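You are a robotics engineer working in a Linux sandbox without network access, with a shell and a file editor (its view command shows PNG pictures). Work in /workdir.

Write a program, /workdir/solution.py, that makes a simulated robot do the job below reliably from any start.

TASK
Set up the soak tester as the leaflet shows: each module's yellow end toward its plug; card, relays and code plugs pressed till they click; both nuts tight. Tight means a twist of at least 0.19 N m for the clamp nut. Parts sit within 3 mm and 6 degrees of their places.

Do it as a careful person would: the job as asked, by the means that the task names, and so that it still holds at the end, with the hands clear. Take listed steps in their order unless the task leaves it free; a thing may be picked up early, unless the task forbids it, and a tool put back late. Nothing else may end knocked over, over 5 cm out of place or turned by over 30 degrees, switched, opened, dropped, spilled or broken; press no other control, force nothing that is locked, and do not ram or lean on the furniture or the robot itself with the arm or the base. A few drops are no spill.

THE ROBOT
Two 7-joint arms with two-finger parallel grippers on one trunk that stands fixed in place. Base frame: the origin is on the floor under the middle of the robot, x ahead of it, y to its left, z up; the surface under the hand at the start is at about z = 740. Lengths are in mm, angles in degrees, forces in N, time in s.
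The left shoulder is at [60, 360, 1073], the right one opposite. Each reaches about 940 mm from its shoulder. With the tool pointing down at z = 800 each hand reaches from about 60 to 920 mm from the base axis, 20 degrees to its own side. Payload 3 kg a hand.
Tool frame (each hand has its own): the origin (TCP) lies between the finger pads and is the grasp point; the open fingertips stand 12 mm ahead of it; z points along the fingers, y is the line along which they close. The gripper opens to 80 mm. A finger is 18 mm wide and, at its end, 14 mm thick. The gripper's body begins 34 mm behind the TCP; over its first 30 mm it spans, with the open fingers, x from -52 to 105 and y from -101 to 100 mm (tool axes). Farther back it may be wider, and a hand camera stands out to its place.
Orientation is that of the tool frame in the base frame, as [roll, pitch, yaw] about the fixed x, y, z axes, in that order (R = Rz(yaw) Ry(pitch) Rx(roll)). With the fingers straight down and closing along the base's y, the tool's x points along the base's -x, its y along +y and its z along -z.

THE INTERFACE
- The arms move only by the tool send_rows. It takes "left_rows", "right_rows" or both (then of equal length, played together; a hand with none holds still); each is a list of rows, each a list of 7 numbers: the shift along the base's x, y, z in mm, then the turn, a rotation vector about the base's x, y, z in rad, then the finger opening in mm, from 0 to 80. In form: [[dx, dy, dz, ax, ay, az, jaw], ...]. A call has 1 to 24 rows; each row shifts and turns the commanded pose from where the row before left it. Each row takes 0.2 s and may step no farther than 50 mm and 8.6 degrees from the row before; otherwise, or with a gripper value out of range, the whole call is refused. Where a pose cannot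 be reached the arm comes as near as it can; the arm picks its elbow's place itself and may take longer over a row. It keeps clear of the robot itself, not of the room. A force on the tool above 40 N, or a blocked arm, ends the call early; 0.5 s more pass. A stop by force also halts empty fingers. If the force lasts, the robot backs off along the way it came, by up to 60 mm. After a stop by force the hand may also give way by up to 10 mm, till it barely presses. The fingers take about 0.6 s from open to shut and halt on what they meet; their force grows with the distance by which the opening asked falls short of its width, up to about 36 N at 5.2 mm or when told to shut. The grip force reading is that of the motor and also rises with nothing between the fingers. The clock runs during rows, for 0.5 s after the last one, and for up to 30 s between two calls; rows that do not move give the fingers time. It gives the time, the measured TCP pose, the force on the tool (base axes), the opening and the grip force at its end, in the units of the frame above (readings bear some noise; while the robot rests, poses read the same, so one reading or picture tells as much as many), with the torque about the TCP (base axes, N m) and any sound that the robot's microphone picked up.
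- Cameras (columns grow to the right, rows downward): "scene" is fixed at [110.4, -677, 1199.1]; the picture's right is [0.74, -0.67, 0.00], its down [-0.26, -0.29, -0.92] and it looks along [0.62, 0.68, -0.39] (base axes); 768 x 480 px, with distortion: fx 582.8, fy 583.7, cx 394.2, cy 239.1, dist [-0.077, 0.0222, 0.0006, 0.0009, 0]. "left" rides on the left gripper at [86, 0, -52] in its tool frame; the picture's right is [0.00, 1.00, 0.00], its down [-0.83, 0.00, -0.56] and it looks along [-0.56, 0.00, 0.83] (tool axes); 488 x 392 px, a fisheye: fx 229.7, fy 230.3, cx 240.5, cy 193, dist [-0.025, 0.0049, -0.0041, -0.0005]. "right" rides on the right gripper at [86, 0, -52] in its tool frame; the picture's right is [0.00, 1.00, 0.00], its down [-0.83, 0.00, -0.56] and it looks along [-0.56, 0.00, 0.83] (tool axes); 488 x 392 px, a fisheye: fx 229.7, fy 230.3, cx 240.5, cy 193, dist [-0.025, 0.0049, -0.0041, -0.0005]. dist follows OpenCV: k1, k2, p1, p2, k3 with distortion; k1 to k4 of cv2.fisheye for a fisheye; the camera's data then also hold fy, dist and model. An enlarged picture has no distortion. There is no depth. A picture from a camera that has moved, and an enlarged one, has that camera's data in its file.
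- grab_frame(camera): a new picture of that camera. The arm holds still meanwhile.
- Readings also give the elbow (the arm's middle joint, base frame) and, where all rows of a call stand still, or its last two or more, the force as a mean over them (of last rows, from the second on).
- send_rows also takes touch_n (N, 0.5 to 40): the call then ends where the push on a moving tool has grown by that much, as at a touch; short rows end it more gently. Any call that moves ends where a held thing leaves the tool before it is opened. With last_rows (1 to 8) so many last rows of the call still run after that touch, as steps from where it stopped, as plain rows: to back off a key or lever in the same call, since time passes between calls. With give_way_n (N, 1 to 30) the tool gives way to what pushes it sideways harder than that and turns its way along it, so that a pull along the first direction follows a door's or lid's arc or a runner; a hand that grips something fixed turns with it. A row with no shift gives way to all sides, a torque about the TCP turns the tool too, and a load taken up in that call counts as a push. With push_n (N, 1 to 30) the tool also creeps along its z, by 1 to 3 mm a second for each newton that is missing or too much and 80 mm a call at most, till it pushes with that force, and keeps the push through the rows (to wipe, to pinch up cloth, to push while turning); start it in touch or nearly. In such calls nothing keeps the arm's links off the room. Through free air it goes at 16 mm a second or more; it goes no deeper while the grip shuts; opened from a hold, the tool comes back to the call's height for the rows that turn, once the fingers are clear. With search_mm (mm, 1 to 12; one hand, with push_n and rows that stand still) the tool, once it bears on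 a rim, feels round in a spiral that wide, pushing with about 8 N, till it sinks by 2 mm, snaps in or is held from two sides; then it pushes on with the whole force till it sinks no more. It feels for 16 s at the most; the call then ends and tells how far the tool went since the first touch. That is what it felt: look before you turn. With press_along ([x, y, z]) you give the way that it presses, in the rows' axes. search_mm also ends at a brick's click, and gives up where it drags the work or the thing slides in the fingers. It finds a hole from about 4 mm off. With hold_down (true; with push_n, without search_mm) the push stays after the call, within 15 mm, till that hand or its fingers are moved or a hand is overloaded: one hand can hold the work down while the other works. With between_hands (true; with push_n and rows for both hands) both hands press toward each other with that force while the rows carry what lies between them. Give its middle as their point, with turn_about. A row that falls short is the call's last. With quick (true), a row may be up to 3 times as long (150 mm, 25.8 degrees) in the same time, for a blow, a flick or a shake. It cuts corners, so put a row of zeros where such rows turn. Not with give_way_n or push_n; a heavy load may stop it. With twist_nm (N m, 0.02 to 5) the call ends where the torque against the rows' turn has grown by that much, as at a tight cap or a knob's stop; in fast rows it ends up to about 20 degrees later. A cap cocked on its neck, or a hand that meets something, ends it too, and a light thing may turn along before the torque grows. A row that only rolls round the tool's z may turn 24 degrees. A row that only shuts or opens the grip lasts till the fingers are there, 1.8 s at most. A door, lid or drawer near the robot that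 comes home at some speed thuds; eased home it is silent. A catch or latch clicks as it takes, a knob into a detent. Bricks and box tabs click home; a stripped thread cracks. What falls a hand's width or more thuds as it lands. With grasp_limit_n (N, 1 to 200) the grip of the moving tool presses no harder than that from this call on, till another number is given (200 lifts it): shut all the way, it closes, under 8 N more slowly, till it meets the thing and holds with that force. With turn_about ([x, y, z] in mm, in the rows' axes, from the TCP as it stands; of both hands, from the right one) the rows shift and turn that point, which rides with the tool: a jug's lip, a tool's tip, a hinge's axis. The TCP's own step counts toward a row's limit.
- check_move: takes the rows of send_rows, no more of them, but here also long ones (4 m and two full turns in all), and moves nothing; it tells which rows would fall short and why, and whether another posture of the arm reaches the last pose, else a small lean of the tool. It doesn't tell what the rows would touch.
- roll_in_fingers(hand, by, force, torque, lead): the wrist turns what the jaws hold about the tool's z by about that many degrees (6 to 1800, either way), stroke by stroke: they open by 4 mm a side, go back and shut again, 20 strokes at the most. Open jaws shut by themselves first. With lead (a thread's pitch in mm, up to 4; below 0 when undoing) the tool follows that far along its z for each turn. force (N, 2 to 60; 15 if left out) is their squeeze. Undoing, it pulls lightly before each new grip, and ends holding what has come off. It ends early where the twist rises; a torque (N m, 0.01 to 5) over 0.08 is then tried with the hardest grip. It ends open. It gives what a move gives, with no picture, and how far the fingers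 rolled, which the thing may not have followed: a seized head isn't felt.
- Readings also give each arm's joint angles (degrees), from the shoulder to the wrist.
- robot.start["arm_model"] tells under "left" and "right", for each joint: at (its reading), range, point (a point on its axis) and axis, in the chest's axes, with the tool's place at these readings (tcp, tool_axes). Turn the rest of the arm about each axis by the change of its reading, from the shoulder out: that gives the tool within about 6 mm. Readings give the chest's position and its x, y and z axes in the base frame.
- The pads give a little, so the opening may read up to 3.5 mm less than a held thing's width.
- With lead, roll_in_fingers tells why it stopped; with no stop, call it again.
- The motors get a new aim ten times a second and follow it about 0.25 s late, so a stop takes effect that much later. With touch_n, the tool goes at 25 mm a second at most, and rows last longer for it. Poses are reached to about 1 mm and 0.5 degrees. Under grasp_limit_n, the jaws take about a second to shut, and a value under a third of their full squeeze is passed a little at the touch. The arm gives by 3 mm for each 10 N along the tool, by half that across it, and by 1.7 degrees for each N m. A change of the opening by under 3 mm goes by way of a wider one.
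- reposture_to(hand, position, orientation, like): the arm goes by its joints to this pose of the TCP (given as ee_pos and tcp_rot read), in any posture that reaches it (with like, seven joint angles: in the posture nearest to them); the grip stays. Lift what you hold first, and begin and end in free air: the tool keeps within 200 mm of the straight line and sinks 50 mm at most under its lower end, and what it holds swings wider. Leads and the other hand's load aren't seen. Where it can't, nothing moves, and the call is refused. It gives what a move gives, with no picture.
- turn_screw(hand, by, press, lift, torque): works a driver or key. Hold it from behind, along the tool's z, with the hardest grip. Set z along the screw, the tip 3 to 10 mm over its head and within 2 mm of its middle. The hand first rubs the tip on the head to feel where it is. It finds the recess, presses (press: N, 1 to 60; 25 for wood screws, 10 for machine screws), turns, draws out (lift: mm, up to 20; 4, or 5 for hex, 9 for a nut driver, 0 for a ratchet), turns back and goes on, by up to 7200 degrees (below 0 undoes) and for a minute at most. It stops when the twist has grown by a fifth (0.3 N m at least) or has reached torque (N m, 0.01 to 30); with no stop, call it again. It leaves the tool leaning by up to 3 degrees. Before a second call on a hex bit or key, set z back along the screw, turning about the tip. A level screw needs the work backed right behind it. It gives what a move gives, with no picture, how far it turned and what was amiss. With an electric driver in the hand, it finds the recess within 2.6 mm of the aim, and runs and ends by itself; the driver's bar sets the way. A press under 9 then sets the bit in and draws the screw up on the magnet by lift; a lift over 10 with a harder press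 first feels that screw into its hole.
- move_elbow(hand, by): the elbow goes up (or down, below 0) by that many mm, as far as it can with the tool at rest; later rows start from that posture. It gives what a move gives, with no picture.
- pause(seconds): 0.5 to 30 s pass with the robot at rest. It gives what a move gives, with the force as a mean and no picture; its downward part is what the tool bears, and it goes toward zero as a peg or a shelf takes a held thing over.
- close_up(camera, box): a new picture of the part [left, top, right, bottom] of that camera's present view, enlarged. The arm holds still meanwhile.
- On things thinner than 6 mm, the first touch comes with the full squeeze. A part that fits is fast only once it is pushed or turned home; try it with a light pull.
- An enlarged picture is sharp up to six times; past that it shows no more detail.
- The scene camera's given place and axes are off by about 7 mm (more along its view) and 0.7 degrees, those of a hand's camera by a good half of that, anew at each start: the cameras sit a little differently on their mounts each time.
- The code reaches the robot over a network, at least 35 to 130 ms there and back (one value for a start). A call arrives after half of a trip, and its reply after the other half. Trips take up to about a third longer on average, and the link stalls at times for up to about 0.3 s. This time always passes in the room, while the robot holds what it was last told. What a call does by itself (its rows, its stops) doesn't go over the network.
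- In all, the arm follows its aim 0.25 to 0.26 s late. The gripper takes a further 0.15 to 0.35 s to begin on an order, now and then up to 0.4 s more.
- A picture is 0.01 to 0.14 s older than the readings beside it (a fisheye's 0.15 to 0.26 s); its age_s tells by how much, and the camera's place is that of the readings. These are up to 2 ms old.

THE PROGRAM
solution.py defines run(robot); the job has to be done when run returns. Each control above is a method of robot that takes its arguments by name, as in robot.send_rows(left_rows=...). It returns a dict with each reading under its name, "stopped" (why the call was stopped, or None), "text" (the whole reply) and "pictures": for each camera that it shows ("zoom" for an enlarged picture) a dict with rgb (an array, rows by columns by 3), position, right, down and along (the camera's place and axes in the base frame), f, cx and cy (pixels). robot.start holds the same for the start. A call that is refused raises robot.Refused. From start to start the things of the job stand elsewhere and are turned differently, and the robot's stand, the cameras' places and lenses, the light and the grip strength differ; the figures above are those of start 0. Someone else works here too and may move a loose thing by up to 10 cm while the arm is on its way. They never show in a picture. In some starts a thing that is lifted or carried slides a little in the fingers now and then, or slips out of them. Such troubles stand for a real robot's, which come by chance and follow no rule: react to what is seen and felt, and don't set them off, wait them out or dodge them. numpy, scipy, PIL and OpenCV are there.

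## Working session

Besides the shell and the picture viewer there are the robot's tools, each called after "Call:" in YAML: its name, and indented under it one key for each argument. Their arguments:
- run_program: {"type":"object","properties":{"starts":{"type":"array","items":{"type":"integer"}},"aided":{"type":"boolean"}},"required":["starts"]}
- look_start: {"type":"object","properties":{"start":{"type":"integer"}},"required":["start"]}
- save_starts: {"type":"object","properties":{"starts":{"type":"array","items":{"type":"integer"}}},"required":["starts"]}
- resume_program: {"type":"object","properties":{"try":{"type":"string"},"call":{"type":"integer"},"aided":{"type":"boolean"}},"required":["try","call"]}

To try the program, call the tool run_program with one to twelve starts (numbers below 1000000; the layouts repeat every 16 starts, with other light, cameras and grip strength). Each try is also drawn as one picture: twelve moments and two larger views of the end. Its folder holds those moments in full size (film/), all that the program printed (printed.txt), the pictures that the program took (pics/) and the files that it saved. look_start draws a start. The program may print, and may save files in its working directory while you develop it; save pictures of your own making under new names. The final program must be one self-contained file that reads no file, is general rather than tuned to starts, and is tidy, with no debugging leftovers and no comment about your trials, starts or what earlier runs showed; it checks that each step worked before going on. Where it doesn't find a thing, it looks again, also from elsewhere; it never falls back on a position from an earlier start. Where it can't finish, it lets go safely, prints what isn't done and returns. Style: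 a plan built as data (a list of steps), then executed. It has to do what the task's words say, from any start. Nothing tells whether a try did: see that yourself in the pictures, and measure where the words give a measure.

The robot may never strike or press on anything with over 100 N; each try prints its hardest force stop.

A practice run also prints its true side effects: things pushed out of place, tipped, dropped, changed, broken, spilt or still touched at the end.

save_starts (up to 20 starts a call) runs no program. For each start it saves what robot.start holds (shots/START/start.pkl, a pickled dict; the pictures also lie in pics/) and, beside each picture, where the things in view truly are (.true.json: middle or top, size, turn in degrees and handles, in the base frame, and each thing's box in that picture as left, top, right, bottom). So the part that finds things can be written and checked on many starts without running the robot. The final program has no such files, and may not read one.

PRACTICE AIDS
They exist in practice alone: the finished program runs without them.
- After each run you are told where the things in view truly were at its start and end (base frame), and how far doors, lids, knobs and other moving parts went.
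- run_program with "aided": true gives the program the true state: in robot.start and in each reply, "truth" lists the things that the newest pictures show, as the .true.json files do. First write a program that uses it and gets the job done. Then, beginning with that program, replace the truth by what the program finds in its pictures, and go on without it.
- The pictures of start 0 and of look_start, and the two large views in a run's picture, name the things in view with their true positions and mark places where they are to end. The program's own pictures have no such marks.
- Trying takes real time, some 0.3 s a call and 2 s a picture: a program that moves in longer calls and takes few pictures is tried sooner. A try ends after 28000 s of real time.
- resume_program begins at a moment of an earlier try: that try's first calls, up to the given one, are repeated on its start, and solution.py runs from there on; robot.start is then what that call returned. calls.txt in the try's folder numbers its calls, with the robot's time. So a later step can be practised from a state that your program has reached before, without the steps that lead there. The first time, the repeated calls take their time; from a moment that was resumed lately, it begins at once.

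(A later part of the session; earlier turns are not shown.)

```bash
cd /workdir && cat src/a_base.py
```

```text
"""Sets up the soak tester: sockets, modules, card, relays, code plugs, clamp bar and nuts.

Lengths are in mm and angles in degrees; poses are 4 x 4 matrices. Once an arm has found the tester
it works in the tester's frame: on the circuit board, in the middle of the row of sockets, with x
toward the card slot and y to the left. A part's frame lies in the middle of its underside and is
parallel to the tester's when the part is seated.
"""
from collections import defaultdict
from contextlib import suppress
from dataclasses import dataclass, replace
from functools import cache
from itertools import combinations, islice, product

import cv2
import numpy as np
from scipy.ndimage import gaussian_filter1d
from scipy.optimize import least_squares
from scipy.spatial import ConvexHull
from scipy.spatial.transform import Rotation


class Trouble(Exception):
    """A step went wrong in a way that another attempt may mend."""


class OutOfReach(Trouble):
    """An arm fell short of a pose."""


# ---------------------------------------------------------------- geometry

def shift(x=0.0, y=0.0, z=0.0):
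    pose = np.eye(4)
    pose[:3, 3] = x, y, z
    return pose


def turn(x=0.0, y=0.0, z=0.0):
    """The pose for a rotation vector in degrees."""
    pose = np.eye(4)
    pose[:3, :3] = cv2.Rodrigues(np.radians([x, y, z]))[0]
    return pose


def nudge(v):
    return shift(*v[:3]) @ turn(*v[3:6])


def inverse(pose):
    return np.linalg.inv(pose)


def apply(pose, points):
    return np.asarray(points, float) @ pose[:3, :3].T + pose[:3, 3]


def turn_of(pose):
    return np.degrees(Rotation.from_matrix(pose[:3, :3]).as_rotvec())


def wrap(angle, middle=0.0, period=360.0):
    return (angle - middle + period / 2) % period - period / 2 + middle


def yaw_of(pose):
    return np.degrees(np.arctan2(pose[1, 0] - pose[0, 1], pose[0, 0] + pose[1, 1]))


def tilt_of(pose):
    return np.degrees(np.arccos(np.clip(pose[2, 2], -1, 1)))


def gap(a, b):
    return np.linalg.norm(a[:3, 3] - b[:3, 3])


def angle_between(a, b):
    return np.linalg.norm(turn_of(inverse(a) @ b))


def rect(x, y, sx, sy):
    return np.array([[-1, -1], [1, -1], [1, 1], [-1, 1]]) * [sx / 2, sy / 2] + [x, y]


def circle(x, y, diameter, n=24):
    a = np.arange(n) * 2 * np.pi / n
    return np.c_[np.cos(a), np.sin(a)] * diameter / 2 + [x, y]


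def prism(outline, *heights):
    return np.vstack([np.c_[outline, np.full(len(outline), float(z))] for z in heights])


@dataclass
class Box:
    """A solid block; its upright edges may be rounded."""
    pose: np.ndarray
    half: np.ndarray
    radius: float = 0.0

    def at(self, pose):
        return Box(pose @ self.pose, self.half, self.radius)

    def corners(self):
        return apply(self.pose, np.array(list(product((-1, 1), repeat=3))) * self.half)

    def local(self, points):
        return (points - self.pose[:3, 3]) @ self.pose[:3, :3]

    def distance(self, points):
        """How far each point is outside the block; below zero within it."""
        q = np.abs(self.local(points)) - self.half + [self.radius, self.radius, 0]
        across = np.hypot(*np.maximum(q[:, :2], 0).T) + np.minimum(q[:, :2].max(1), 0) - self.radius
        return np.hypot(np.maximum(across, 0), np.maximum(q[:, 2], 0)) + np.minimum(np.maximum(across, q[:, 2]), 0)

    def entry(self, eye, points, grow):
        """Where each ray from the eye enters the block, as a share of the way to its point."""
        start = self.local(eye)
        way = self.local(points) - start + 1e-9
        half = np.maximum(self.half + grow - np.array([0.2, 0.2, 0]) * self.radius, 0.1)
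        a, b = (-half - start) / way, (half - start) / way
        near, far = np.minimum(a, b).max(1), np.maximum(a, b).min(1)
        return np.where((near < far) & (near > 0), near, np.inf)


def block(x, y, sx, sy, low, high):
    return Box(shift(x, y, (low + high) / 2), np.array([sx, sy, high - low]) / 2)


def post(x, y, diameter, low, high):
    return Box(shift(x, y, (low + high) / 2), np.array([diameter, diameter, high - low]) / 2, diameter / 2)


# ---------------------------------------------------------------- the hand

DOWN = np.diag([-1.0, 1.0, -1.0, 1.0])
MOUNT = np.array([[0, -0.82667, -0.56269, 86.3], [1, 0, 0, 0], [0, -0.56269, 0.82667, -51.5], [0, 0, 0, 1]])
TIP = 12.0
PALM = [block(0, 0, 42, 204, -120, -34), block(-41.5, 0, 23, 36, -82, -44), block(93, 0, 38, 36, -84, -46)]
WRIST = post(0, 0, 100, -210, -115)
POSTURE = (0, -16, 0, 144, 0, 52, 0)


def tool_pose(position, yaw=0.0, lean=0.0):
    """Fingers down, turned by yaw; a positive lean swings them away from the camera's side."""
    return shift(*position) @ turn(z=yaw) @ turn(y=-lean) @ DOWN


def fingers(opening):
    """The blocks of both fingers in the tool's frame: the pad, and the shank that slants outward."""
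    steps = ((18, 0, 14.5, -6, TIP), (21, 0, 20, -16, -6), (21, 4, 26.5, -34, -16))
    return [block(0, side * (opening + inner + outer) / 2, width, outer - inner, low, high)
            for side in (-1, 1) for width, inner, outer, low, high in steps]


# ---------------------------------------------------------------- pictures

class View:
    """A picture, with the poses of its camera and of the hand that carries it."""

    def __init__(self, picture, arm):
        self.data = picture
        self.gain = arm.gain  #DBG
        self.rgb = np.asarray(picture['rgb'], np.float32) * np.asarray(arm.gain, np.float32)
        u, _, vt = np.linalg.svd(np.stack([picture['right'], picture['down'], picture['along']], 1))
        given = shift(*picture['position'])
        given[:3, :3] = u @ vt
        self.given = inverse(arm.frame) @ given
        self.camera = self.given @ arm.correction
        self.tool = self.given @ inverse(MOUNT)
        self.opening = float(arm.reading('width'))
        self.size = np.array(self.rgb.shape[1::-1])
        self._tones, self._colours = {}, None

    @property
    def eye(self):
        return self.camera[:3, 3]

    def project(self, points, camera=None):
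        camera = self.camera if camera is None else camera
        p = (np.atleast_2d(points) - camera[:3, 3]) @ camera[:3, :3]
        d = self.data
        if d.get('model') == 'fisheye':
            r = np.maximum(np.hypot(p[:, 0], p[:, 1]), 1e-9)
            t = np.minimum(np.arctan2(r, p[:, 2]), 1.5)
            scale = t * np.polyval([*d['dist'][::-1], 1], t * t) / r
        else:
            scale = 1 / np.maximum(p[:, 2], 1.0)
        return p[:, :2] * scale[:, None] * [d['f'], d.get('fy', d['f'])] + [d['cx'], d['cy']]

    def on_level(self, pixels, z):
        """The points at height z that these pixels show."""
        d = self.data
        q = (np.atleast_2d(pixels) - [d['cx'], d['cy']]) / [d['f'], d.get('fy', d['f'])]
        if d.get('model') == 'fisheye':
            t = r = np.maximum(np.hypot(*q.T), 1e-9)
            for _ in range(4):
                t = r / np.polyval([*d['dist'][::-1], 1], t * t)
            q = q * (np.tan(np.minimum(t, 1.5)) / r)[:, None]
        rays = np.c_[q, np.ones(len(q))] @ self.camera[:3, :3].T
        return self.eye + rays * ((z - self.eye[2]) / np.minimum(rays[:, 2], -1e-3))[:, None]

    def inside(self, pixels, margin=0.0):
        return np.all((pixels >= margin) & (pixels <= self.size - 1 - margin), axis=-1)

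    def pixels_per_mm(self, point):
        p = (point - self.eye) @ self.camera[:3, :3]
        return self.data['f'] / max(np.linalg.norm(p) if self.data.get('model') == 'fisheye' else p[2], 1.0)

    def hand(self):
        return [box.at(self.tool) for box in fingers(self.opening) + PALM[:1]]

    def tone(self, weights):
        if weights not in self._tones:
            self._tones[weights] = self.rgb @ np.array(weights, np.float32)
        return self._tones[weights]

    def colour(self, name):
        """A mask of the pixels that have this colour; the bench is mid grey."""
        if self._colours is None:
            hue, chroma, value = cv2.split(cv2.cvtColor(cv2.GaussianBlur(self.rgb, (0, 0), 0.8), cv2.COLOR_RGB2HSV))
            hue, lit = wrap(hue, 150), value > 45
            cell = max(1.0, 4 * self.pixels_per_mm(self.on_level(self.size / 2, 0)[0]))
            coarse = cv2.resize(np.minimum(value, 255).astype(np.uint8), None, fx=1 / cell, fy=1 / cell)
            around = cv2.resize(cv2.medianBlur(coarse, 15), value.shape[::-1])
            self._colours = {
                'red': (np.abs(hue + 2) < 11) & (chroma > 0.42) & lit,
                'orange': (np.abs(hue - 19) < 10) & (chroma > 0.42) & lit,
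                'tan': (np.abs(hue - 39) < 11) & (chroma > 0.2) & (chroma < 0.6) & (value > 65),
                'yellow': (np.abs(hue - 47) < 11) & (chroma > 0.52) & lit,
                'gold': cv2.dilate(np.uint8((np.abs(hue - 42) < 15) & (chroma > 0.3) & lit), np.ones((7, 7))),
                'green': (np.abs(hue - 140) < 35) & (chroma > 0.3) & (value > 25),
                'blue': (np.abs(hue - 218) < 20) & (chroma > 0.42) & (value > 30),
                'black': (value < 58) & (chroma * value < 22),
                'dark': (value < 88) & (chroma * value < 22),
                'white': cv2.morphologyEx(np.uint8((value > 1.22 * around) & (chroma < 0.17)), cv2.MORPH_OPEN,
                                          cv2.getStructuringElement(cv2.MORPH_ELLIPSE, (int(cell) | 1,) * 2))}
        return self._colours[name].astype(np.uint8)

    def covered(self, boxes):
        """A mask of the pixels that these blocks cover."""
        mask = np.zeros(self.rgb.shape[:2], np.uint8)
        for box in boxes:
            corners = box.corners()
            if ((corners - self.eye) @ self.camera[:3, 2]).max() > 20:
                cv2.fillConvexPoly(mask, cv2.convexHull(np.clip(self.project(corners), -9999, 9999).astype(np.int32)), 1)
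        return mask

    def profiles(self, weights, pixels, normals, offsets, half_width=2.0):
        """The tone along each normal, averaged over a short stretch of the edge."""
        along = normals[:, ::-1] * [-1, 1]
        side = np.linspace(-half_width, half_width, 5)
        q = (pixels[:, None, None] + normals[:, None, None] * offsets[:, None, None]
             + along[:, None, None] * side[:, None]).astype(np.float32).reshape(len(pixels), -1, 2)
        values = cv2.remap(self.tone(weights), q[..., 0], q[..., 1], cv2.INTER_LINEAR,
                           borderMode=cv2.BORDER_REPLICATE)
        return values.reshape(len(pixels), len(offsets), -1).mean(2)

    def flat(self, plane, xs, ys):
        """The picture laid flat on a plane's x-y grid, and where on that grid it shows anything."""
        x, y = np.meshgrid(xs, ys, indexing='ij')
        q = self.project(apply(plane, np.c_[x.ravel(), y.ravel(), np.zeros(x.size)]))
        q = np.clip(q, -50, 2000).astype(np.float32).reshape(*x.shape, 2)
        return cv2.remap(self.rgb, q[..., 0], q[..., 1], cv2.INTER_LINEAR), self.inside(q, 1)


def peaks(response, offsets):
    """For each row: the offset of the highest value, that value, and whether it is a true peak."""
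    rows = np.arange(len(response))
    i = np.clip(response.argmax(1), 1, len(offsets) - 2)
    a, b, c = response[rows, i - 1], response[rows, i], response[rows, i + 1]
    true = (b >= a) & (b >= c)
    part = np.where(true, (a - c) / (2 * (a - 2 * b + c) - 1e-9), 0)
    return offsets[i] + part * (offsets[1] - offsets[0]), b, true


# ---------------------------------------------------------------- arms

SCATTER = 0.3


class Arm:
    """One arm with its gripper and camera. Its poses are those that its camera's data give.

    Rows are steps from the commanded pose, which no reading tells: the aim is the estimate of it,
    and the doubt that estimate's variance. The tool comes to rest within SCATTER of it.
    """

    def __init__(self, robot, name):
        self.robot, self.name = robot, name
        self.side = 1 if name == 'left' else -1
        self.frame, self.correction, self.gain = np.eye(4), np.eye(4), np.ones(3)
        self.shoulder = np.array([60.0, 360.0 * self.side, 1073.0])
        self.reply = robot.start
        self.jaw, self.overhang, self.heard = 80.0, 0.0, ''
        self.bias, self.bias_count = np.zeros(3), 0
        self.first_picture = robot.start['pictures'][name]
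        self.view_of(self.first_picture)
        self.aim, self.doubt = self.pose, SCATTER ** 2

    def work_in(self, frame):
        """From now on poses are taken in this frame."""
        self.frame, self.aim = self.frame @ frame, inverse(frame) @ self.aim
        self.shoulder = apply(inverse(frame), self.shoulder)

    def reading(self, what):
        return np.array(self.reply[f'{self.name}_{what}'], float)

    @property
    def pose(self):
        pose = shift(*(self.reading('ee_pos') + self.bias))
        pose[:3, :3] = Rotation.from_euler('xyz', self.reading('tcp_rot'), degrees=True).as_matrix()
        return inverse(self.frame) @ pose

    def view_of(self, picture):
        view = View(picture, self)
        self.bias_count = min(self.bias_count + 1, 12)
        self.bias = self.bias + self.frame[:3, :3] @ (view.tool - self.pose)[:3, 3] / self.bias_count
        return view

    def picture(self):
        return self.view_of(self.robot.grab_frame(camera=self.name)['pictures'][self.name])

    def lens(self, tool):
        """A stand-in view with this camera's lens, for telling where things will show."""
        view = View(self.first_picture, self)
        view.tool, view.camera = tool, tool @ MOUNT @ self.correction
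        return view

    def close_up(self, points, margin=8.0):
        """An enlarged picture of these points."""
        lens = self.lens(self.pose)
        q = np.clip(lens.project(points), 0, lens.size)
        half = int(np.clip(np.ptp(q, axis=0).max() / 2 + margin, 41, 150))
        middle = np.clip((q.min(0) + q.max(0)) // 2, half, lens.size - half)
        box = [int(v) for v in (*(middle - half), *(middle + half))]
        return self.view_of(self.robot.close_up(camera=self.name, box=box)['pictures']['zoom'])

    def stretch(self, pose):
        """How far the wrist is from the shoulder at a pose, and the last joint's angle there."""
        x, y, z = (self.shoulder - pose[:3, 3]) @ pose[:3, :3]
        return np.hypot(z + 207, np.hypot(x, y) - 88), wrap(self.side * np.degrees(np.arctan2(y, x)), -45)

    def reaches(self, pose, limit=709.0):
        length, joint = self.stretch(pose)
        return length < limit and -185 < joint < 105

    def twisted(self):
        """Whether the elbow has worked its way far round."""
        return np.abs(self.reading('joint angles')[[0, 2]]).max() > 70

    def stroke(self, pose):
        """The turns about the vertical, from a pose, that make up the wrist's longest clockwise stroke."""
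        middle = -58 * self.side - yaw_of(pose @ DOWN)
        return middle + np.linspace(125, -125, 22)

    def between(self, a, b, fractions):
        """Poses on the way from a to b; the wrist turns the way round that its range allows."""
        yaws = [wrap(yaw_of(p @ DOWN), -50 * self.side) for p in (a, b)]
        tilts = [turn_of(p @ DOWN @ turn(z=-yaw)) for p, yaw in zip((a, b), yaws)]
        ends = np.c_[[a[:3, 3], b[:3, 3]], tilts, yaws]
        return [shift(*v[:3]) @ turn(*v[3:6]) @ turn(z=v[6]) @ DOWN
                for v in (ends[0] + (ends[1] - ends[0]) * f for f in fractions)]

    def path(self, goals, step):
        """Poses through the goals in turn, with a soft start and stop on the longer legs."""
        poses, start = [], self.aim
        for goal in goals:
            way = self.between(start, goal, np.linspace(0, 1, 5))
            angle = sum(angle_between(p, q) for p, q in zip(way, way[1:]))
            n = int(np.ceil(max(gap(start, goal) / step, angle / 7.5, 1)))
            sizes = np.r_[0.4, np.ones(n), 0.4] if step > 10 and n > 1 else np.ones(n)
            poses += self.between(start, goal, np.cumsum(sizes) / sizes.sum())
            start = goal
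        return poses

    def command(self, name, **arguments):
        try:
            self.reply = getattr(self.robot, name)(**arguments)
        except self.robot.Refused as refusal:
            raise Trouble(f'a move was refused: {refusal}') from None
        self.heard += str(self.reply.get('heard', ''))

    def restart(self):
        """After a stop the robot goes on from where the tool stands."""
        self.aim, self.doubt = self.pose, SCATTER ** 2

    def play(self, poses, **options):
        """Sends the poses as rows. Returns why they were stopped, or None."""
        axes = self.frame[:3, :3]
        for first in range(0, len(poses), 24):
            batch = poses[first:first + 24]
            rows = [np.r_[axes @ (b - a)[:3, 3], axes @ np.radians(turn_of(b @ inverse(a))), self.jaw]
                    for a, b in zip([self.aim, *batch], batch)]
            self.command('send_rows', **{f'{self.name}_rows': (np.round(rows, 6) + 0.0).tolist()}, **options)
            self.aim = batch[-1]
            if self.reply['stopped'] or 'out of reach' in self.reply['text']:
                self.restart()
                return self.reply['stopped'] or 'out of reach'
        return None

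    def move(self, *goals, step=40.0, jaw=None, **options):
        """Goes through free air and comes to rest; the readings then refine the aim."""
        self.jaw = self.jaw if jaw is None else float(np.clip(jaw, 0, 80))
        self.doubt += 0.005 + 0.3 * min(gap(self.aim, goals[-1]) / 200, 1)
        poses = self.path(goals, step)
        stopped = self.play(poses + poses[-1:] * 2, **options)
        if stopped:
            raise (OutOfReach if stopped == 'out of reach' else Trouble)(f'the {self.name} arm was stopped: {stopped}')
        if np.linalg.norm(self.reading('wrist_force')) < 4:
            share = self.doubt / (self.doubt + SCATTER ** 2) if gap(self.aim, self.pose) < 2 else 1
            self.aim, self.doubt = self.between(self.aim, self.pose, [share])[0], share * SCATTER ** 2

    def feel(self, depth, force, step=1.0):
        """Goes straight down by depth or until the push has grown by force, and eases the push.

        Tells whether it met something.
        """
        start, doubt = self.aim, self.doubt
        n = int(np.ceil(max(depth, step) / step))
        stopped = self.play([shift(z=-depth * (k + 1) / n) @ start for k in range(n)], touch_n=force)
        if stopped and 'as much as was asked' not in stopped:
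            raise Trouble(f'the {self.name} arm was stopped: {stopped}')
        here = shift(z=self.pose[2, 3] - start[2, 3]) @ start
        if stopped:
            self.aim, self.doubt = here, doubt
        elif here[2, 3] > self.aim[2, 3] + 1.2:
            self.play([here, here])
        return self.aim is here

    def set_jaw(self, opening):
        self.jaw = float(np.clip(opening, 0, 80))
        self.play([self.aim] * 5)
        return float(self.reading('width'))
```

```bash
cd /workdir && cat src/b_tester.py src/c_parts.py
```

```text
# ---------------------------------------------------------------- the tester and the cameras' mounts

BENCH = -13.8
BENCH_Z = 740.0
CHANNELS = (72.0, 24.0, -24.0, -72.0)
OUTLINE = (47.6, 33.65)
CIRCUIT = rect(10, 0, 140, 204)
PINS = ((18, -11.5), (-18, 11.5))
PLUG_X, RELAY_X, SLOT_X, STUD_X, STUD_Y, STUD_TOP = -42.0, 40.0, 66.0, 8.0, 122.0, 42.0
LEAFLET_WIDTH = 420.0
CALIBRATION = ((30, 180, 0, 5), (130, 90, 0, 0), (30, 85, 0, 30), (-80, 90, 0, 15), (-30, 85, 45, 25), (10, 85, 90, 8),
               (80, 85, 45, -5), (120, 90, 0, 25), (30, 85, -30, 14), (50, 85, -60, 0))
PLATE = block(10, 0, 148, 280, BENCH, 0)
TESTER = ([PLATE, block(SLOT_X, 0, 10.7, 74, 0, 10)]
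          + [post(STUD_X, y, 8, 0, STUD_TOP) for y in (STUD_Y, -STUD_Y)]
          + [block(PLUG_X, y, 6, 8, 0, 6.7) for y in CHANNELS]
          + [block(RELAY_X, y, 6, 14, 0, 6.7) for y in CHANNELS]
          + [post(x, y + dy, 4, 0, 7.2) for y in CHANNELS for x, dy in PINS])
BARE_METAL = [block(10, y, 148, 38, BENCH, 0) for y in (121, -121)] + [block(-62, 0, 4, 280, BENCH, 0), *TESTER[2:4]]


def outline_samples():
    """Points on the four white outlines that are printed on the board, with the lines' directions."""
    points, tangents = [], []
    for y in CHANNELS:
        for t in np.linspace(-0.42, 0.42, 10):
            for s in (-0.5, 0.5):
                points += [[t * OUTLINE[0], y + s * OUTLINE[1], 0], [s * OUTLINE[0], y + t * OUTLINE[1], 0]]
                tangents += [[1, 0, 0], [0, 1, 0]]
    return np.array(points), np.array(tangents, float)


def bench_gain(view):
    """The gains of red, green and blue that make the bench mid grey."""
    rgb, seen = view.flat(shift(z=BENCH_Z), np.arange(570, 900, 5.0), np.arange(-450, 400, 5.0))
    return 110 / np.median(rgb[seen], axis=0)


def find_tester(view):
    """The tester's rough pose in the base frame from its green board, or None."""
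    xs, ys = np.arange(450, 1050, 2.0), np.arange(-500, 500, 2.0)
    rgb, _ = view.flat(shift(z=BENCH_Z - BENCH), xs, ys)
    green = (rgb[..., 1] > 1.25 * rgb[..., 0]) & (rgb[..., 1] > 1.1 * rgb[..., 2])
    green = cv2.morphologyEx(green.astype(np.uint8), cv2.MORPH_CLOSE, np.ones((5, 5), np.uint8))
    for contour in cv2.findContours(green, cv2.RETR_EXTERNAL, cv2.CHAIN_APPROX_SIMPLE)[0]:
        (col, row), (long, short), angle = cv2.minAreaRect(contour)
        if long < short:
            long, short, angle = short, long, angle + 90
        if abs(2 * long - 204) < 20 and abs(2 * short - 140) < 20:
            middle = shift(xs[0] + 2 * row, ys[0] + 2 * col, BENCH_Z - BENCH)
            return middle @ turn(z=wrap(-angle, 0, 180)) @ shift(-CIRCUIT[:, 0].mean())
    return None


def match_outlines(view):
    """The shift of the tester in its plane by which the outlines cover the lines in the view."""
    xs, ys = np.arange(-42, 42, 0.5), np.arange(-107, 107, 0.5)
    rgb, seen = view.flat(np.eye(4), xs, ys)
    lines = cv2.morphologyEx(rgb[..., 0], cv2.MORPH_TOPHAT, np.ones((5, 5), np.uint8))
    lines = cv2.GaussianBlur(np.minimum(lines, 40) * seen, (0, 0), 1.5)
    pattern = np.zeros(lines.shape, np.float32)
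    for y in CHANNELS:
        corners = (rect(0, y, *OUTLINE) - [xs[0], ys[0]])[:, ::-1] * 2
        cv2.polylines(pattern, [np.round(corners).astype(np.int32)], True, 1.0)
    match = cv2.matchTemplate(lines, pattern[30:-30, 30:-30], cv2.TM_CCOEFF)
    row, col = np.unravel_index(match.argmax(), match.shape)
    return shift((row - 30) / 2, (col - 30) / 2)


def measure_outlines(view):
    """Points of the outlines, the pixels at which the view shows them, and the lines' normals there."""
    points, tangents = outline_samples()
    tester = match_outlines(view)
    scale = view.pixels_per_mm(tester[:3, 3])
    for reach in (2.5, 1.2, 0.7):
        pixels = view.project(apply(tester, points))
        normals = (view.project(apply(tester, points + tangents)) - pixels)[:, ::-1] * [-1, 1]
        normals /= np.linalg.norm(normals, axis=1)[:, None]
        offsets = np.arange(-reach * scale - 5, reach * scale + 5, 0.25)
        red = view.profiles((1, 0, 0), pixels, normals, offsets, 1.5 * scale)
        ridge = gaussian_filter1d(red, 4, axis=1) - gaussian_filter1d(red, 10, axis=1)
        offset, height, good = peaks(ridge[:, 16:-16], offsets[16:-16])
        good &= (height > 2.5) & view.inside(pixels, 8)
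        found = pixels + normals * offset[:, None]

        def misses(v, at=tester):
            return ((view.project(apply(at @ nudge(v), points)) - found) * normals).sum(1)

        v = least_squares(lambda v: np.r_[misses(v)[good], 0.1 * v], np.zeros(6), loss='soft_l1', f_scale=0.4).x
        tester = tester @ nudge(v)
    good &= np.abs(misses(v)) < 0.7
    return points[good], found[good], normals[good]


def solve_mount(sightings):
    """The camera's offset on its mount and the tester's pose that explain all the sightings.

    Each picture's given place is allowed a small error of its own. Also tells how large those are.
    """
    def misses(v):
        correction, tester = nudge(v[:6]), nudge(v[6:12])
        rows = [((view.project(apply(tester, points), shift(*error) @ view.given @ correction) - pixels) * normals)
                .sum(1) / view.pixels_per_mm(tester[:3, 3])
                for (view, (points, pixels, normals)), error in zip(sightings, v[12:].reshape(-1, 3))]
        return np.concatenate(rows + [0.02 * v[:3], 0.2 * v[3:6], 0.5 * v[9:11], v[12:]])

    v = least_squares(misses, np.zeros(12 + 3 * len(sightings)), loss='soft_l1', f_scale=0.3).x
    return nudge(v[:6]), nudge(v[6:12]), np.linalg.norm(v[12:].reshape(-1, 3), axis=1)


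def calibrate(arm):
    """Looks at the outlines from several places and angles, to learn the camera's true place."""
    sightings = []
    for aside, distance, yaw, lean in CALIBRATION:
        for back in range(0, 150, 5):
            pose = tool_pose([-back, arm.side * (aside + back / 4), 0], -arm.side * yaw, lean) @ shift(z=-distance)
            if arm.reaches(pose, 705):
                break
        arm.move(pose, step=30, jaw=80)
        view = arm.close_up(prism(rect(0, arm.side * np.clip(aside, -24, 24), 48, 130), 0))
        found = measure_outlines(view)
        if len(found[0]) >= 40:
            sightings.append((view, found))
    while len(sightings) >= 7:
        correction, tester, errors = solve_mount(sightings)
        if errors.max() < 1.2:
            break
        del sightings[errors.argmax()]
    else:
        raise Trouble('the outlines on the board are not clear to see')
    arm.correction = correction
    arm.work_in(tester)
    log(arm.name, arm.frame[:3, 3], turn_of(arm.frame), arm.correction[:3, 3], turn_of(arm.correction), errors.round(1), len(sightings))  #DBG


def gauge_fingers(arm):
    """Touches a bare spot of the board, to learn how far the fingertips reach past where they seem."""
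    spot = tool_pose([PLUG_X, 48 * arm.side, TIP + 4])
    arm.move(shift(z=55) @ spot, jaw=0)
    arm.move(spot, step=15)
    if not arm.feel(9, 2.5, step=0.4):
        raise Trouble('the board is not where it was seen')
    arm.overhang = arm.pose[2, 3] - TIP
    arm.move(shift(z=60) @ spot, step=20)
    log('overhang', round(arm.overhang, 2))  #DBG


def find_leaflet(views):
    """A leaning wall on the line along which the leaflet stands on the bench, or None."""
    xs, ys = np.arange(110, 330, 2.0), np.arange(-450, 550, 4.0)
    points = []
    for view in views:
        bench, seen = view.flat(shift(z=BENCH), xs - 200, ys)
        grey = np.median(bench[seen])
        rgb, seen = view.flat(shift(z=BENCH), xs, ys)
        white = ((rgb.min(2) > 1.25 * grey) & seen).astype(np.uint8)
        white = cv2.morphologyEx(white, cv2.MORPH_OPEN, np.ones((4, 3), np.uint8))
        points += [(xs[column.argmax()], y) for y, column in zip(ys, white.T) if column.any()]
    if len(points) < 25:
        return None
    points, best = np.array(points), (0, None, None)
    for yaw in np.arange(-25, 25.1, 0.5):
        local = apply(turn(z=-yaw), prism(points, 0))
        near = np.abs(local[:, :1] - np.arange(110, 330, 2.0)) < 3.5
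        on_line = local[near[:, near.sum(0).argmax()]]
        best = max(best, (len(on_line), yaw, on_line), key=lambda b: b[0])
    count, yaw, on_line = best
    if count < 25:
        return None
    along = np.unique(on_line[:, 1].round())
    covered = np.abs(along[:, None] - along) < LEAFLET_WIDTH / 2
    along = along[covered[covered.sum(1).argmax()]]
    foot = turn(z=yaw) @ shift(np.median(on_line[:, 0]), (along[0] + along[-1]) / 2, BENCH) @ turn(y=15)
    return block(20, 0, 40, LEAFLET_WIDTH + 70, 0, 230).at(foot)


# ---------------------------------------------------------------- the parts and how they look

WARM, COOL, ROSY, GREEN = (1, 0, -1), (-1, 0, 1), (1, -1, 0), (-1, 1.5, -0.5)
LIGHT, DARK = (0.4, 0.2, 0.4), (-0.34, -0.33, -0.33)
UP, UNDER = (0, 0, 1), (0, 0, -1)


@dataclass
class Shape:
    """A convex piece that is stronger in a tone than its surroundings; a flat one faces one way.

    One that stands out only because it is lit from above is of no use in the hand's shadow.
    """
    corners: np.ndarray
    tone: tuple
    colour: str = None
    facing: tuple = None
    lit: bool = False


@dataclass(eq=False)
class Kind:
    """A kind of part. It is first noticed as a patch of its colour, which its first shapes make up."""
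    name: str
    size: tuple
    shapes: list
    solids: list = None
    turns: tuple = (0, 180)
    patch_shapes: int = 1

    def __post_init__(self):
        self.patch = np.vstack([shape.corners for shape in self.shapes[:self.patch_shapes]])
        self.colour = next(shape.colour for shape in self.shapes if shape.colour)
        self.box = block(0, 0, *self.size[:2], 0, self.size[2])
        self.solids = self.solids or [self.box]

    def middle(self, pose):
        return apply(pose, self.box.pose[:3, 3])

    def corners(self, pose):
        return apply(pose, self.box.corners())


def chip(y):
    return Shape(np.c_[np.full(4, -1.8), rect(y, 21.25, 16, 16)], DARK, 'black', (-1, 0, 0))


def hollow(outline, z=0.0):
    return Shape(prism(outline, z), DARK, facing=UP if z else UNDER)


def plug(colour, tone):
    top = [Shape(prism(rect(0, 0, 11.4, 14.6), 16.8), LIGHT, facing=UP, lit=True)] if tone == LIGHT else []
    body = [Shape(prism(rect(0, 0, 11.1, 14.5), 0.1, 16.95), tone, colour),
            Shape(prism(rect(0, 0, 11.8, 15.2), 10.8, 15.6), tone), hollow(rect(0, 0, 6.6, 8.6))]
    return Kind(f'{colour} plug', (12, 15, 17), top + body)


SOCKET = Kind('socket', (46, 32, 11),
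              [Shape(prism(rect(0, 0, 45.85, 31.85), 0.1, 10.9), WARM, 'tan')]
              + [hollow(circle(x, y, 4.8, 12), 10.9) for x, y in PINS])
MODULE = Kind('module', (25, 15, 7),
              [Shape(prism(rect(0, 0, 25.2, 14.65), 0.1, 6.5), DARK, 'black'),
               Shape(prism(rect(-9.1, 0, 4, 10), 7.1), WARM, 'yellow', UP),
               Shape(prism(rect(6.4, 0, 8.8, 10.75), 8.6), LIGHT, 'white', UP)],
              [block(0, 0, 25, 15, 0, 7), block(6.5, 0, 9, 11.5, 6, 9)], turns=(0,))
CARD = Kind('card', (7, 60, 46),
            [Shape(prism(rect(0, 0, 1.6, 60.2), 7, 35), GREEN, 'green'),
             Shape(prism(rect(0, 0, 6.65, 59.1), 45.6), LIGHT, facing=UP, lit=True),
             Shape(prism(rect(0, 0, 6.7, 59.25), 34.25, 45.7), LIGHT, 'white'), chip(14), chip(-14),
             Shape(prism(rect(0, 0, 1.7, 55), 1, 7), None, 'gold')],
            [block(0, 0, 7, 60, 34, 46), block(0, 0, 4, 59.4, 0, 34)], turns=(0,))
RELAY = Kind('relay', (14, 22, 20),
             [Shape(prism(rect(0, 0, 13.75, 21.75), 0.1, 19.7), WARM, 'orange'),
              Shape(prism(rect(0, 0, 7.1, 14.1), 20), COOL, 'white', UP), hollow(rect(0, 0, 6.6, 14.6))])
PLUGS = [plug('yellow', WARM), plug('red', ROSY), plug('white', LIGHT), plug('blue', COOL)]
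BAR = Kind('clamp bar', (18, 268, 34),
           [Shape(prism(circle(0, y, 24), 0, 24), DARK, 'black') for y in (STUD_Y, -STUD_Y)]
           + [Shape(prism(rect(0, 0, 18, 268), 24, 34), DARK, 'dark')]
           + [hollow(circle(0, y, 9.9, 16), 34) for y in (STUD_Y, -STUD_Y)],
           [block(0, 0, 18, 268, 24, 34)] + [post(0, y, 9, 17, 24) for y in CHANNELS]
           + [post(0, y, 24, 0, 24) for y in (STUD_Y, -STUD_Y)], patch_shapes=3)
NUT = Kind('nut', (26, 26, 15),
           [Shape(prism(circle(0, 0, 26.2), 4.7, 14.8), COOL, 'blue'), Shape(prism(circle(0, 0, 16), 0, 5), COOL, 'blue'),
            hollow(circle(0, 0, 8.7, 12), 15), hollow(circle(0, 0, 8.7, 12))],
           [post(0, 0, 26.4, 4.7, 15), post(0, 0, 16, 0, 5)], turns=tuple(range(0, 360, 15)))
KINDS = [BAR, SOCKET, MODULE, CARD, RELAY, NUT, *PLUGS]
HOLDER = block(0, 0, 36, 84, -6, 8)


# ---------------------------------------------------------------- finding and measuring parts

ON_BENCH = (6, 6, 0.3, 0.05, 0.05, 15)


def within(pixels, corners):
    """Which pixels lie inside the convex hull of the corners."""
    ring = cv2.convexHull(corners.astype(np.float32))[:, 0]
    normals = (np.roll(ring, -1, axis=0) - ring)[:, ::-1] * [1, -1]
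    return np.all(pixels @ normals.T < (ring * normals).sum(1), axis=1)


def outline_of(view, kind, shape, pose, solids):
    """Points along the visible outline of a shape, in the part's frame, and its normals in the picture."""
    corners = apply(pose, shape.corners)
    sight = view.eye - corners.mean(0)
    averted = not shape.tone or shape.facing and pose[:3, :3] @ shape.facing @ sight < 0.2 * np.linalg.norm(sight)
    if averted or shape.lit and gap(view.tool, pose) < kind.size[2] + 45:
        return np.zeros((0, 3)), np.zeros((0, 2))
    pixels = view.project(corners)
    ring = cv2.convexHull(pixels.astype(np.float32), returnPoints=False).ravel()
    spacing = max(2.5, 0.9 * view.pixels_per_mm(corners.mean(0)), np.ptp(pixels, axis=0).max() / 60)
    points, tangents = [], []
    for i, j in zip(ring, np.roll(ring, -1)):
        n = int(np.ceil(np.linalg.norm(pixels[j] - pixels[i]) / spacing + 1e-6))
        edge = shape.corners[j] - shape.corners[i]
        points.append(shape.corners[i] + np.outer((np.arange(n) + 1) / (n + 1), edge))
        tangents.append(np.tile(edge / (np.linalg.norm(edge) + 1e-9), (n, 1)))
    points, tangents = np.vstack(points), np.vstack(tangents)
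    placed = apply(pose, points)
    seen = view.project(placed)
    normals = (view.project(apply(pose, points + 0.2 * tangents)) - seen)[:, ::-1] * [1, -1]
    normals /= np.linalg.norm(normals, axis=1)[:, None] + 1e-12
    clear = view.inside(seen, 6)
    if shape.tone == DARK:
        clear &= placed[:, 2] > BENCH + 2.5
    behind = np.inf if shape.tone == DARK and not shape.facing else 0.99
    for box in view.hand():
        clear &= box.entry(view.eye, placed, 0.6) >= behind
    for box in [*solids, *(own.at(pose) for own in kind.solids)]:
        clear &= box.entry(view.eye, placed, -0.5) >= 0.995
    for other in kind.shapes:
        if other is not shape and other.tone == shape.tone and not (other.facing or shape.facing):
            clear &= ~within(seen, view.project(apply(pose, other.corners)))
    return points[clear], normals[clear]


def edges_near(view, kind, pose, solids, reach):
    """The part's outline points, their normals, the nearest edges in the picture and which are clear."""
    scale = view.pixels_per_mm(pose[:3, 3])
    span = max(reach * scale, 2.0)
    offsets = np.arange(-span - 4, span + 4.1, 0.5)
    found = []
    for shape in kind.shapes:
        points, normals = outline_of(view, kind, shape, pose, solids)
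        if len(points):
            pixels = view.project(apply(pose, points))
            fall = -2 * gaussian_filter1d(view.profiles(shape.tone, pixels, normals, offsets), 2.4, axis=1, order=1)
            fall = np.sqrt(np.maximum(fall, 0)) * np.exp(-0.25 * (offsets / span) ** 2)
            offset, height, true = peaks(fall[:, 7:-7], offsets[7:-7])
            found.append((points, normals, pixels + normals * offset[:, None], true & (height > 1.3)))
    return [np.concatenate(column) for column in zip(*found)]


@dataclass
class Fit:
    """A measured pose, with the number of outline points that lie on edges there, and their share
    in all the views and in the last one."""
    pose: np.ndarray
    count: int = 0
    share: float = 0.0
    last_share: float = 0.0


def fit(views, kind, pose, spread=ON_BENCH, reaches=(4, 2, 1, 0.6), solids=(), axes=None):
    """Moves a part from the given pose until its outlines lie on the edges in the views.

    The spread tells how far the part may have shifted along and turned about the axes, which are
    level ones through its middle unless given.
    """
    axes = shift(*kind.middle(pose)) if axes is None else axes
    spread, v = np.array(spread, float), np.zeros(6)
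    solids = [box for box in solids if box.distance(axes[None, :3, 3])[0] < max(kind.size) / 2 + 60]

    def moved(change):
        return axes @ nudge(change) @ inverse(axes) @ pose

    def misses(change):
        at = moved(change)
        return np.concatenate([((view.project(apply(at, points)) - pixels) * normals).sum(1)
                               for view, points, normals, pixels, _ in found]) / scales

    for reach in reaches:
        found = [(view, edges_near(view, kind, moved(v), solids, reach)) for view in views]
        found = [(view, *edges) for view, edges in found if edges and len(edges[0]) >= 8]
        if not found:
            return Fit(pose)
        scales = np.concatenate([np.full(len(f[1]), f[0].pixels_per_mm(axes[:3, 3])) for f in found])
        clear, noise = np.concatenate([f[4] for f in found]), np.hypot(0.08, 0.3 / scales)
        miss, step = misses(v), np.zeros(6)
        slope = np.stack([(misses(v + 0.01 * e) - miss) / 0.01 for e in np.eye(6)], 1)
        for tolerance in np.array([1.0, 0.6, 0.4, 0.25, 0.25]) * reach:
            weight = clear / (1 + ((miss + slope @ step) / np.maximum(tolerance, noise)) ** 2) ** 2
            weight *= 16 * len(found) / len(miss) / noise ** 2
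            step = -np.linalg.solve(slope.T * weight @ slope + np.diag(spread ** -2),
                                    slope.T @ (weight * miss) + v / spread ** 2)
        v = v + step
    on_edge = clear & (np.abs(miss + slope @ step) < 0.3 + 0.6 / scales)
    return Fit(moved(v), int(on_edge.sum()), float(on_edge.mean()), float(on_edge[-len(found[-1][1]):].mean()))


def coloured(view, kind, pose):
    """The share of the part's patch that has the part's colour in the view."""
    hull = cv2.convexHull(np.clip(view.project(apply(pose, kind.patch)), -999, 999).astype(np.int32))
    mask = cv2.fillConvexPoly(np.zeros(view.rgb.shape[:2], np.uint8), hull, 1)
    return float((view.colour(kind.colour) & mask).sum() / max(mask.sum(), 1))


def hull_of(points):
    """The convex hull of points in a plane, and its centre."""
    hull = cv2.convexHull(np.asarray(points[:, :2], np.float32))
    m = cv2.moments(hull)
    return hull, (np.array([m['m10'], m['m01']]) / m['m00'] if m['m00'] else hull.mean((0, 1)))


def on_bench(point):
    return -245 < point[0] < 210 and abs(point[1]) < 580


def guesses(view, kind, level):
    """Rough poses of parts of a kind that stand at this level, from the patches of its colour."""
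    height = level + kind.patch[:, 2].mean()
    mask = view.colour(kind.colour) & ~view.covered(view.hand()[:-1])
    mask = cv2.morphologyEx(mask, cv2.MORPH_CLOSE, np.ones((3, 3), np.uint8))
    for contour in cv2.findContours(mask, cv2.RETR_EXTERNAL, cv2.CHAIN_APPROX_NONE)[0]:
        patch, middle = hull_of(view.on_level(contour[:, 0], height))
        _, sides, angle = cv2.minAreaRect(patch)
        if not (0.6 * max(kind.size[:2]) < max(sides) < np.linalg.norm(kind.size) + 35 and on_bench(middle)):
            continue
        best, most = None, 0.45
        for yaw in range(0, 180, 15):
            pose = shift(*middle, level) @ turn(z=angle + yaw)
            hull, centre = hull_of(view.on_level(view.project(apply(pose, kind.patch)), height))
            common = cv2.intersectConvexConvex(patch, (hull + middle - centre).astype(np.float32))[0]
            cover = common / (cv2.contourArea(patch) + cv2.contourArea(hull) - common + 1e-6)
            if cover > most:
                best, most = shift(*(middle - centre)) @ pose, cover
        if best is not None:
            yield best


def distinct(fits, kind):
    """The fits that are of different parts, the clearest first."""
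    best = []
    for f in sorted(fits, key=lambda f: -f.share ** 3 * f.count):
        if all(gap(f.pose, other.pose) > 0.8 * max(kind.size[:2]) for other in best):
            best.append(f)
    return best


def recognise(views, kind, level, solids=(), last_seen=()):
    """The parts of a kind that the views show standing at this level, the clearest first."""
    found = []
    spread = (6, 6, 0.5, 3, 3, 15) if kind is CARD else ON_BENCH
    for view in views:
        for guess in [*guesses(view, kind, level), *last_seen]:
            whole = kind is BAR or view.inside(view.project(kind.corners(guess)), 3).all()
            if not whole or any(f.share > 0.8 and gap(guess, f.pose) < 8 for f in found):
                continue
            flips = (0,) if len(kind.turns) > 1 else (0, 180)
            rough = [fit([view], kind, guess @ turn(z=flip), spread, (5, 3, 1.5), solids) for flip in flips]
            fine = fit(views, kind, max(rough, key=lambda f: f.count).pose, spread, (3, 1.5, 1), solids)
            middle = kind.middle(fine.pose)[None]
            if (fine.share > 0.62 and coloured(view, kind, fine.pose) > (0.1 if kind is BAR else 0.25)
                    and all(box.distance(middle)[0] > 1 for box in solids)):
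                found.append(fine)
    return distinct(found, kind)
```

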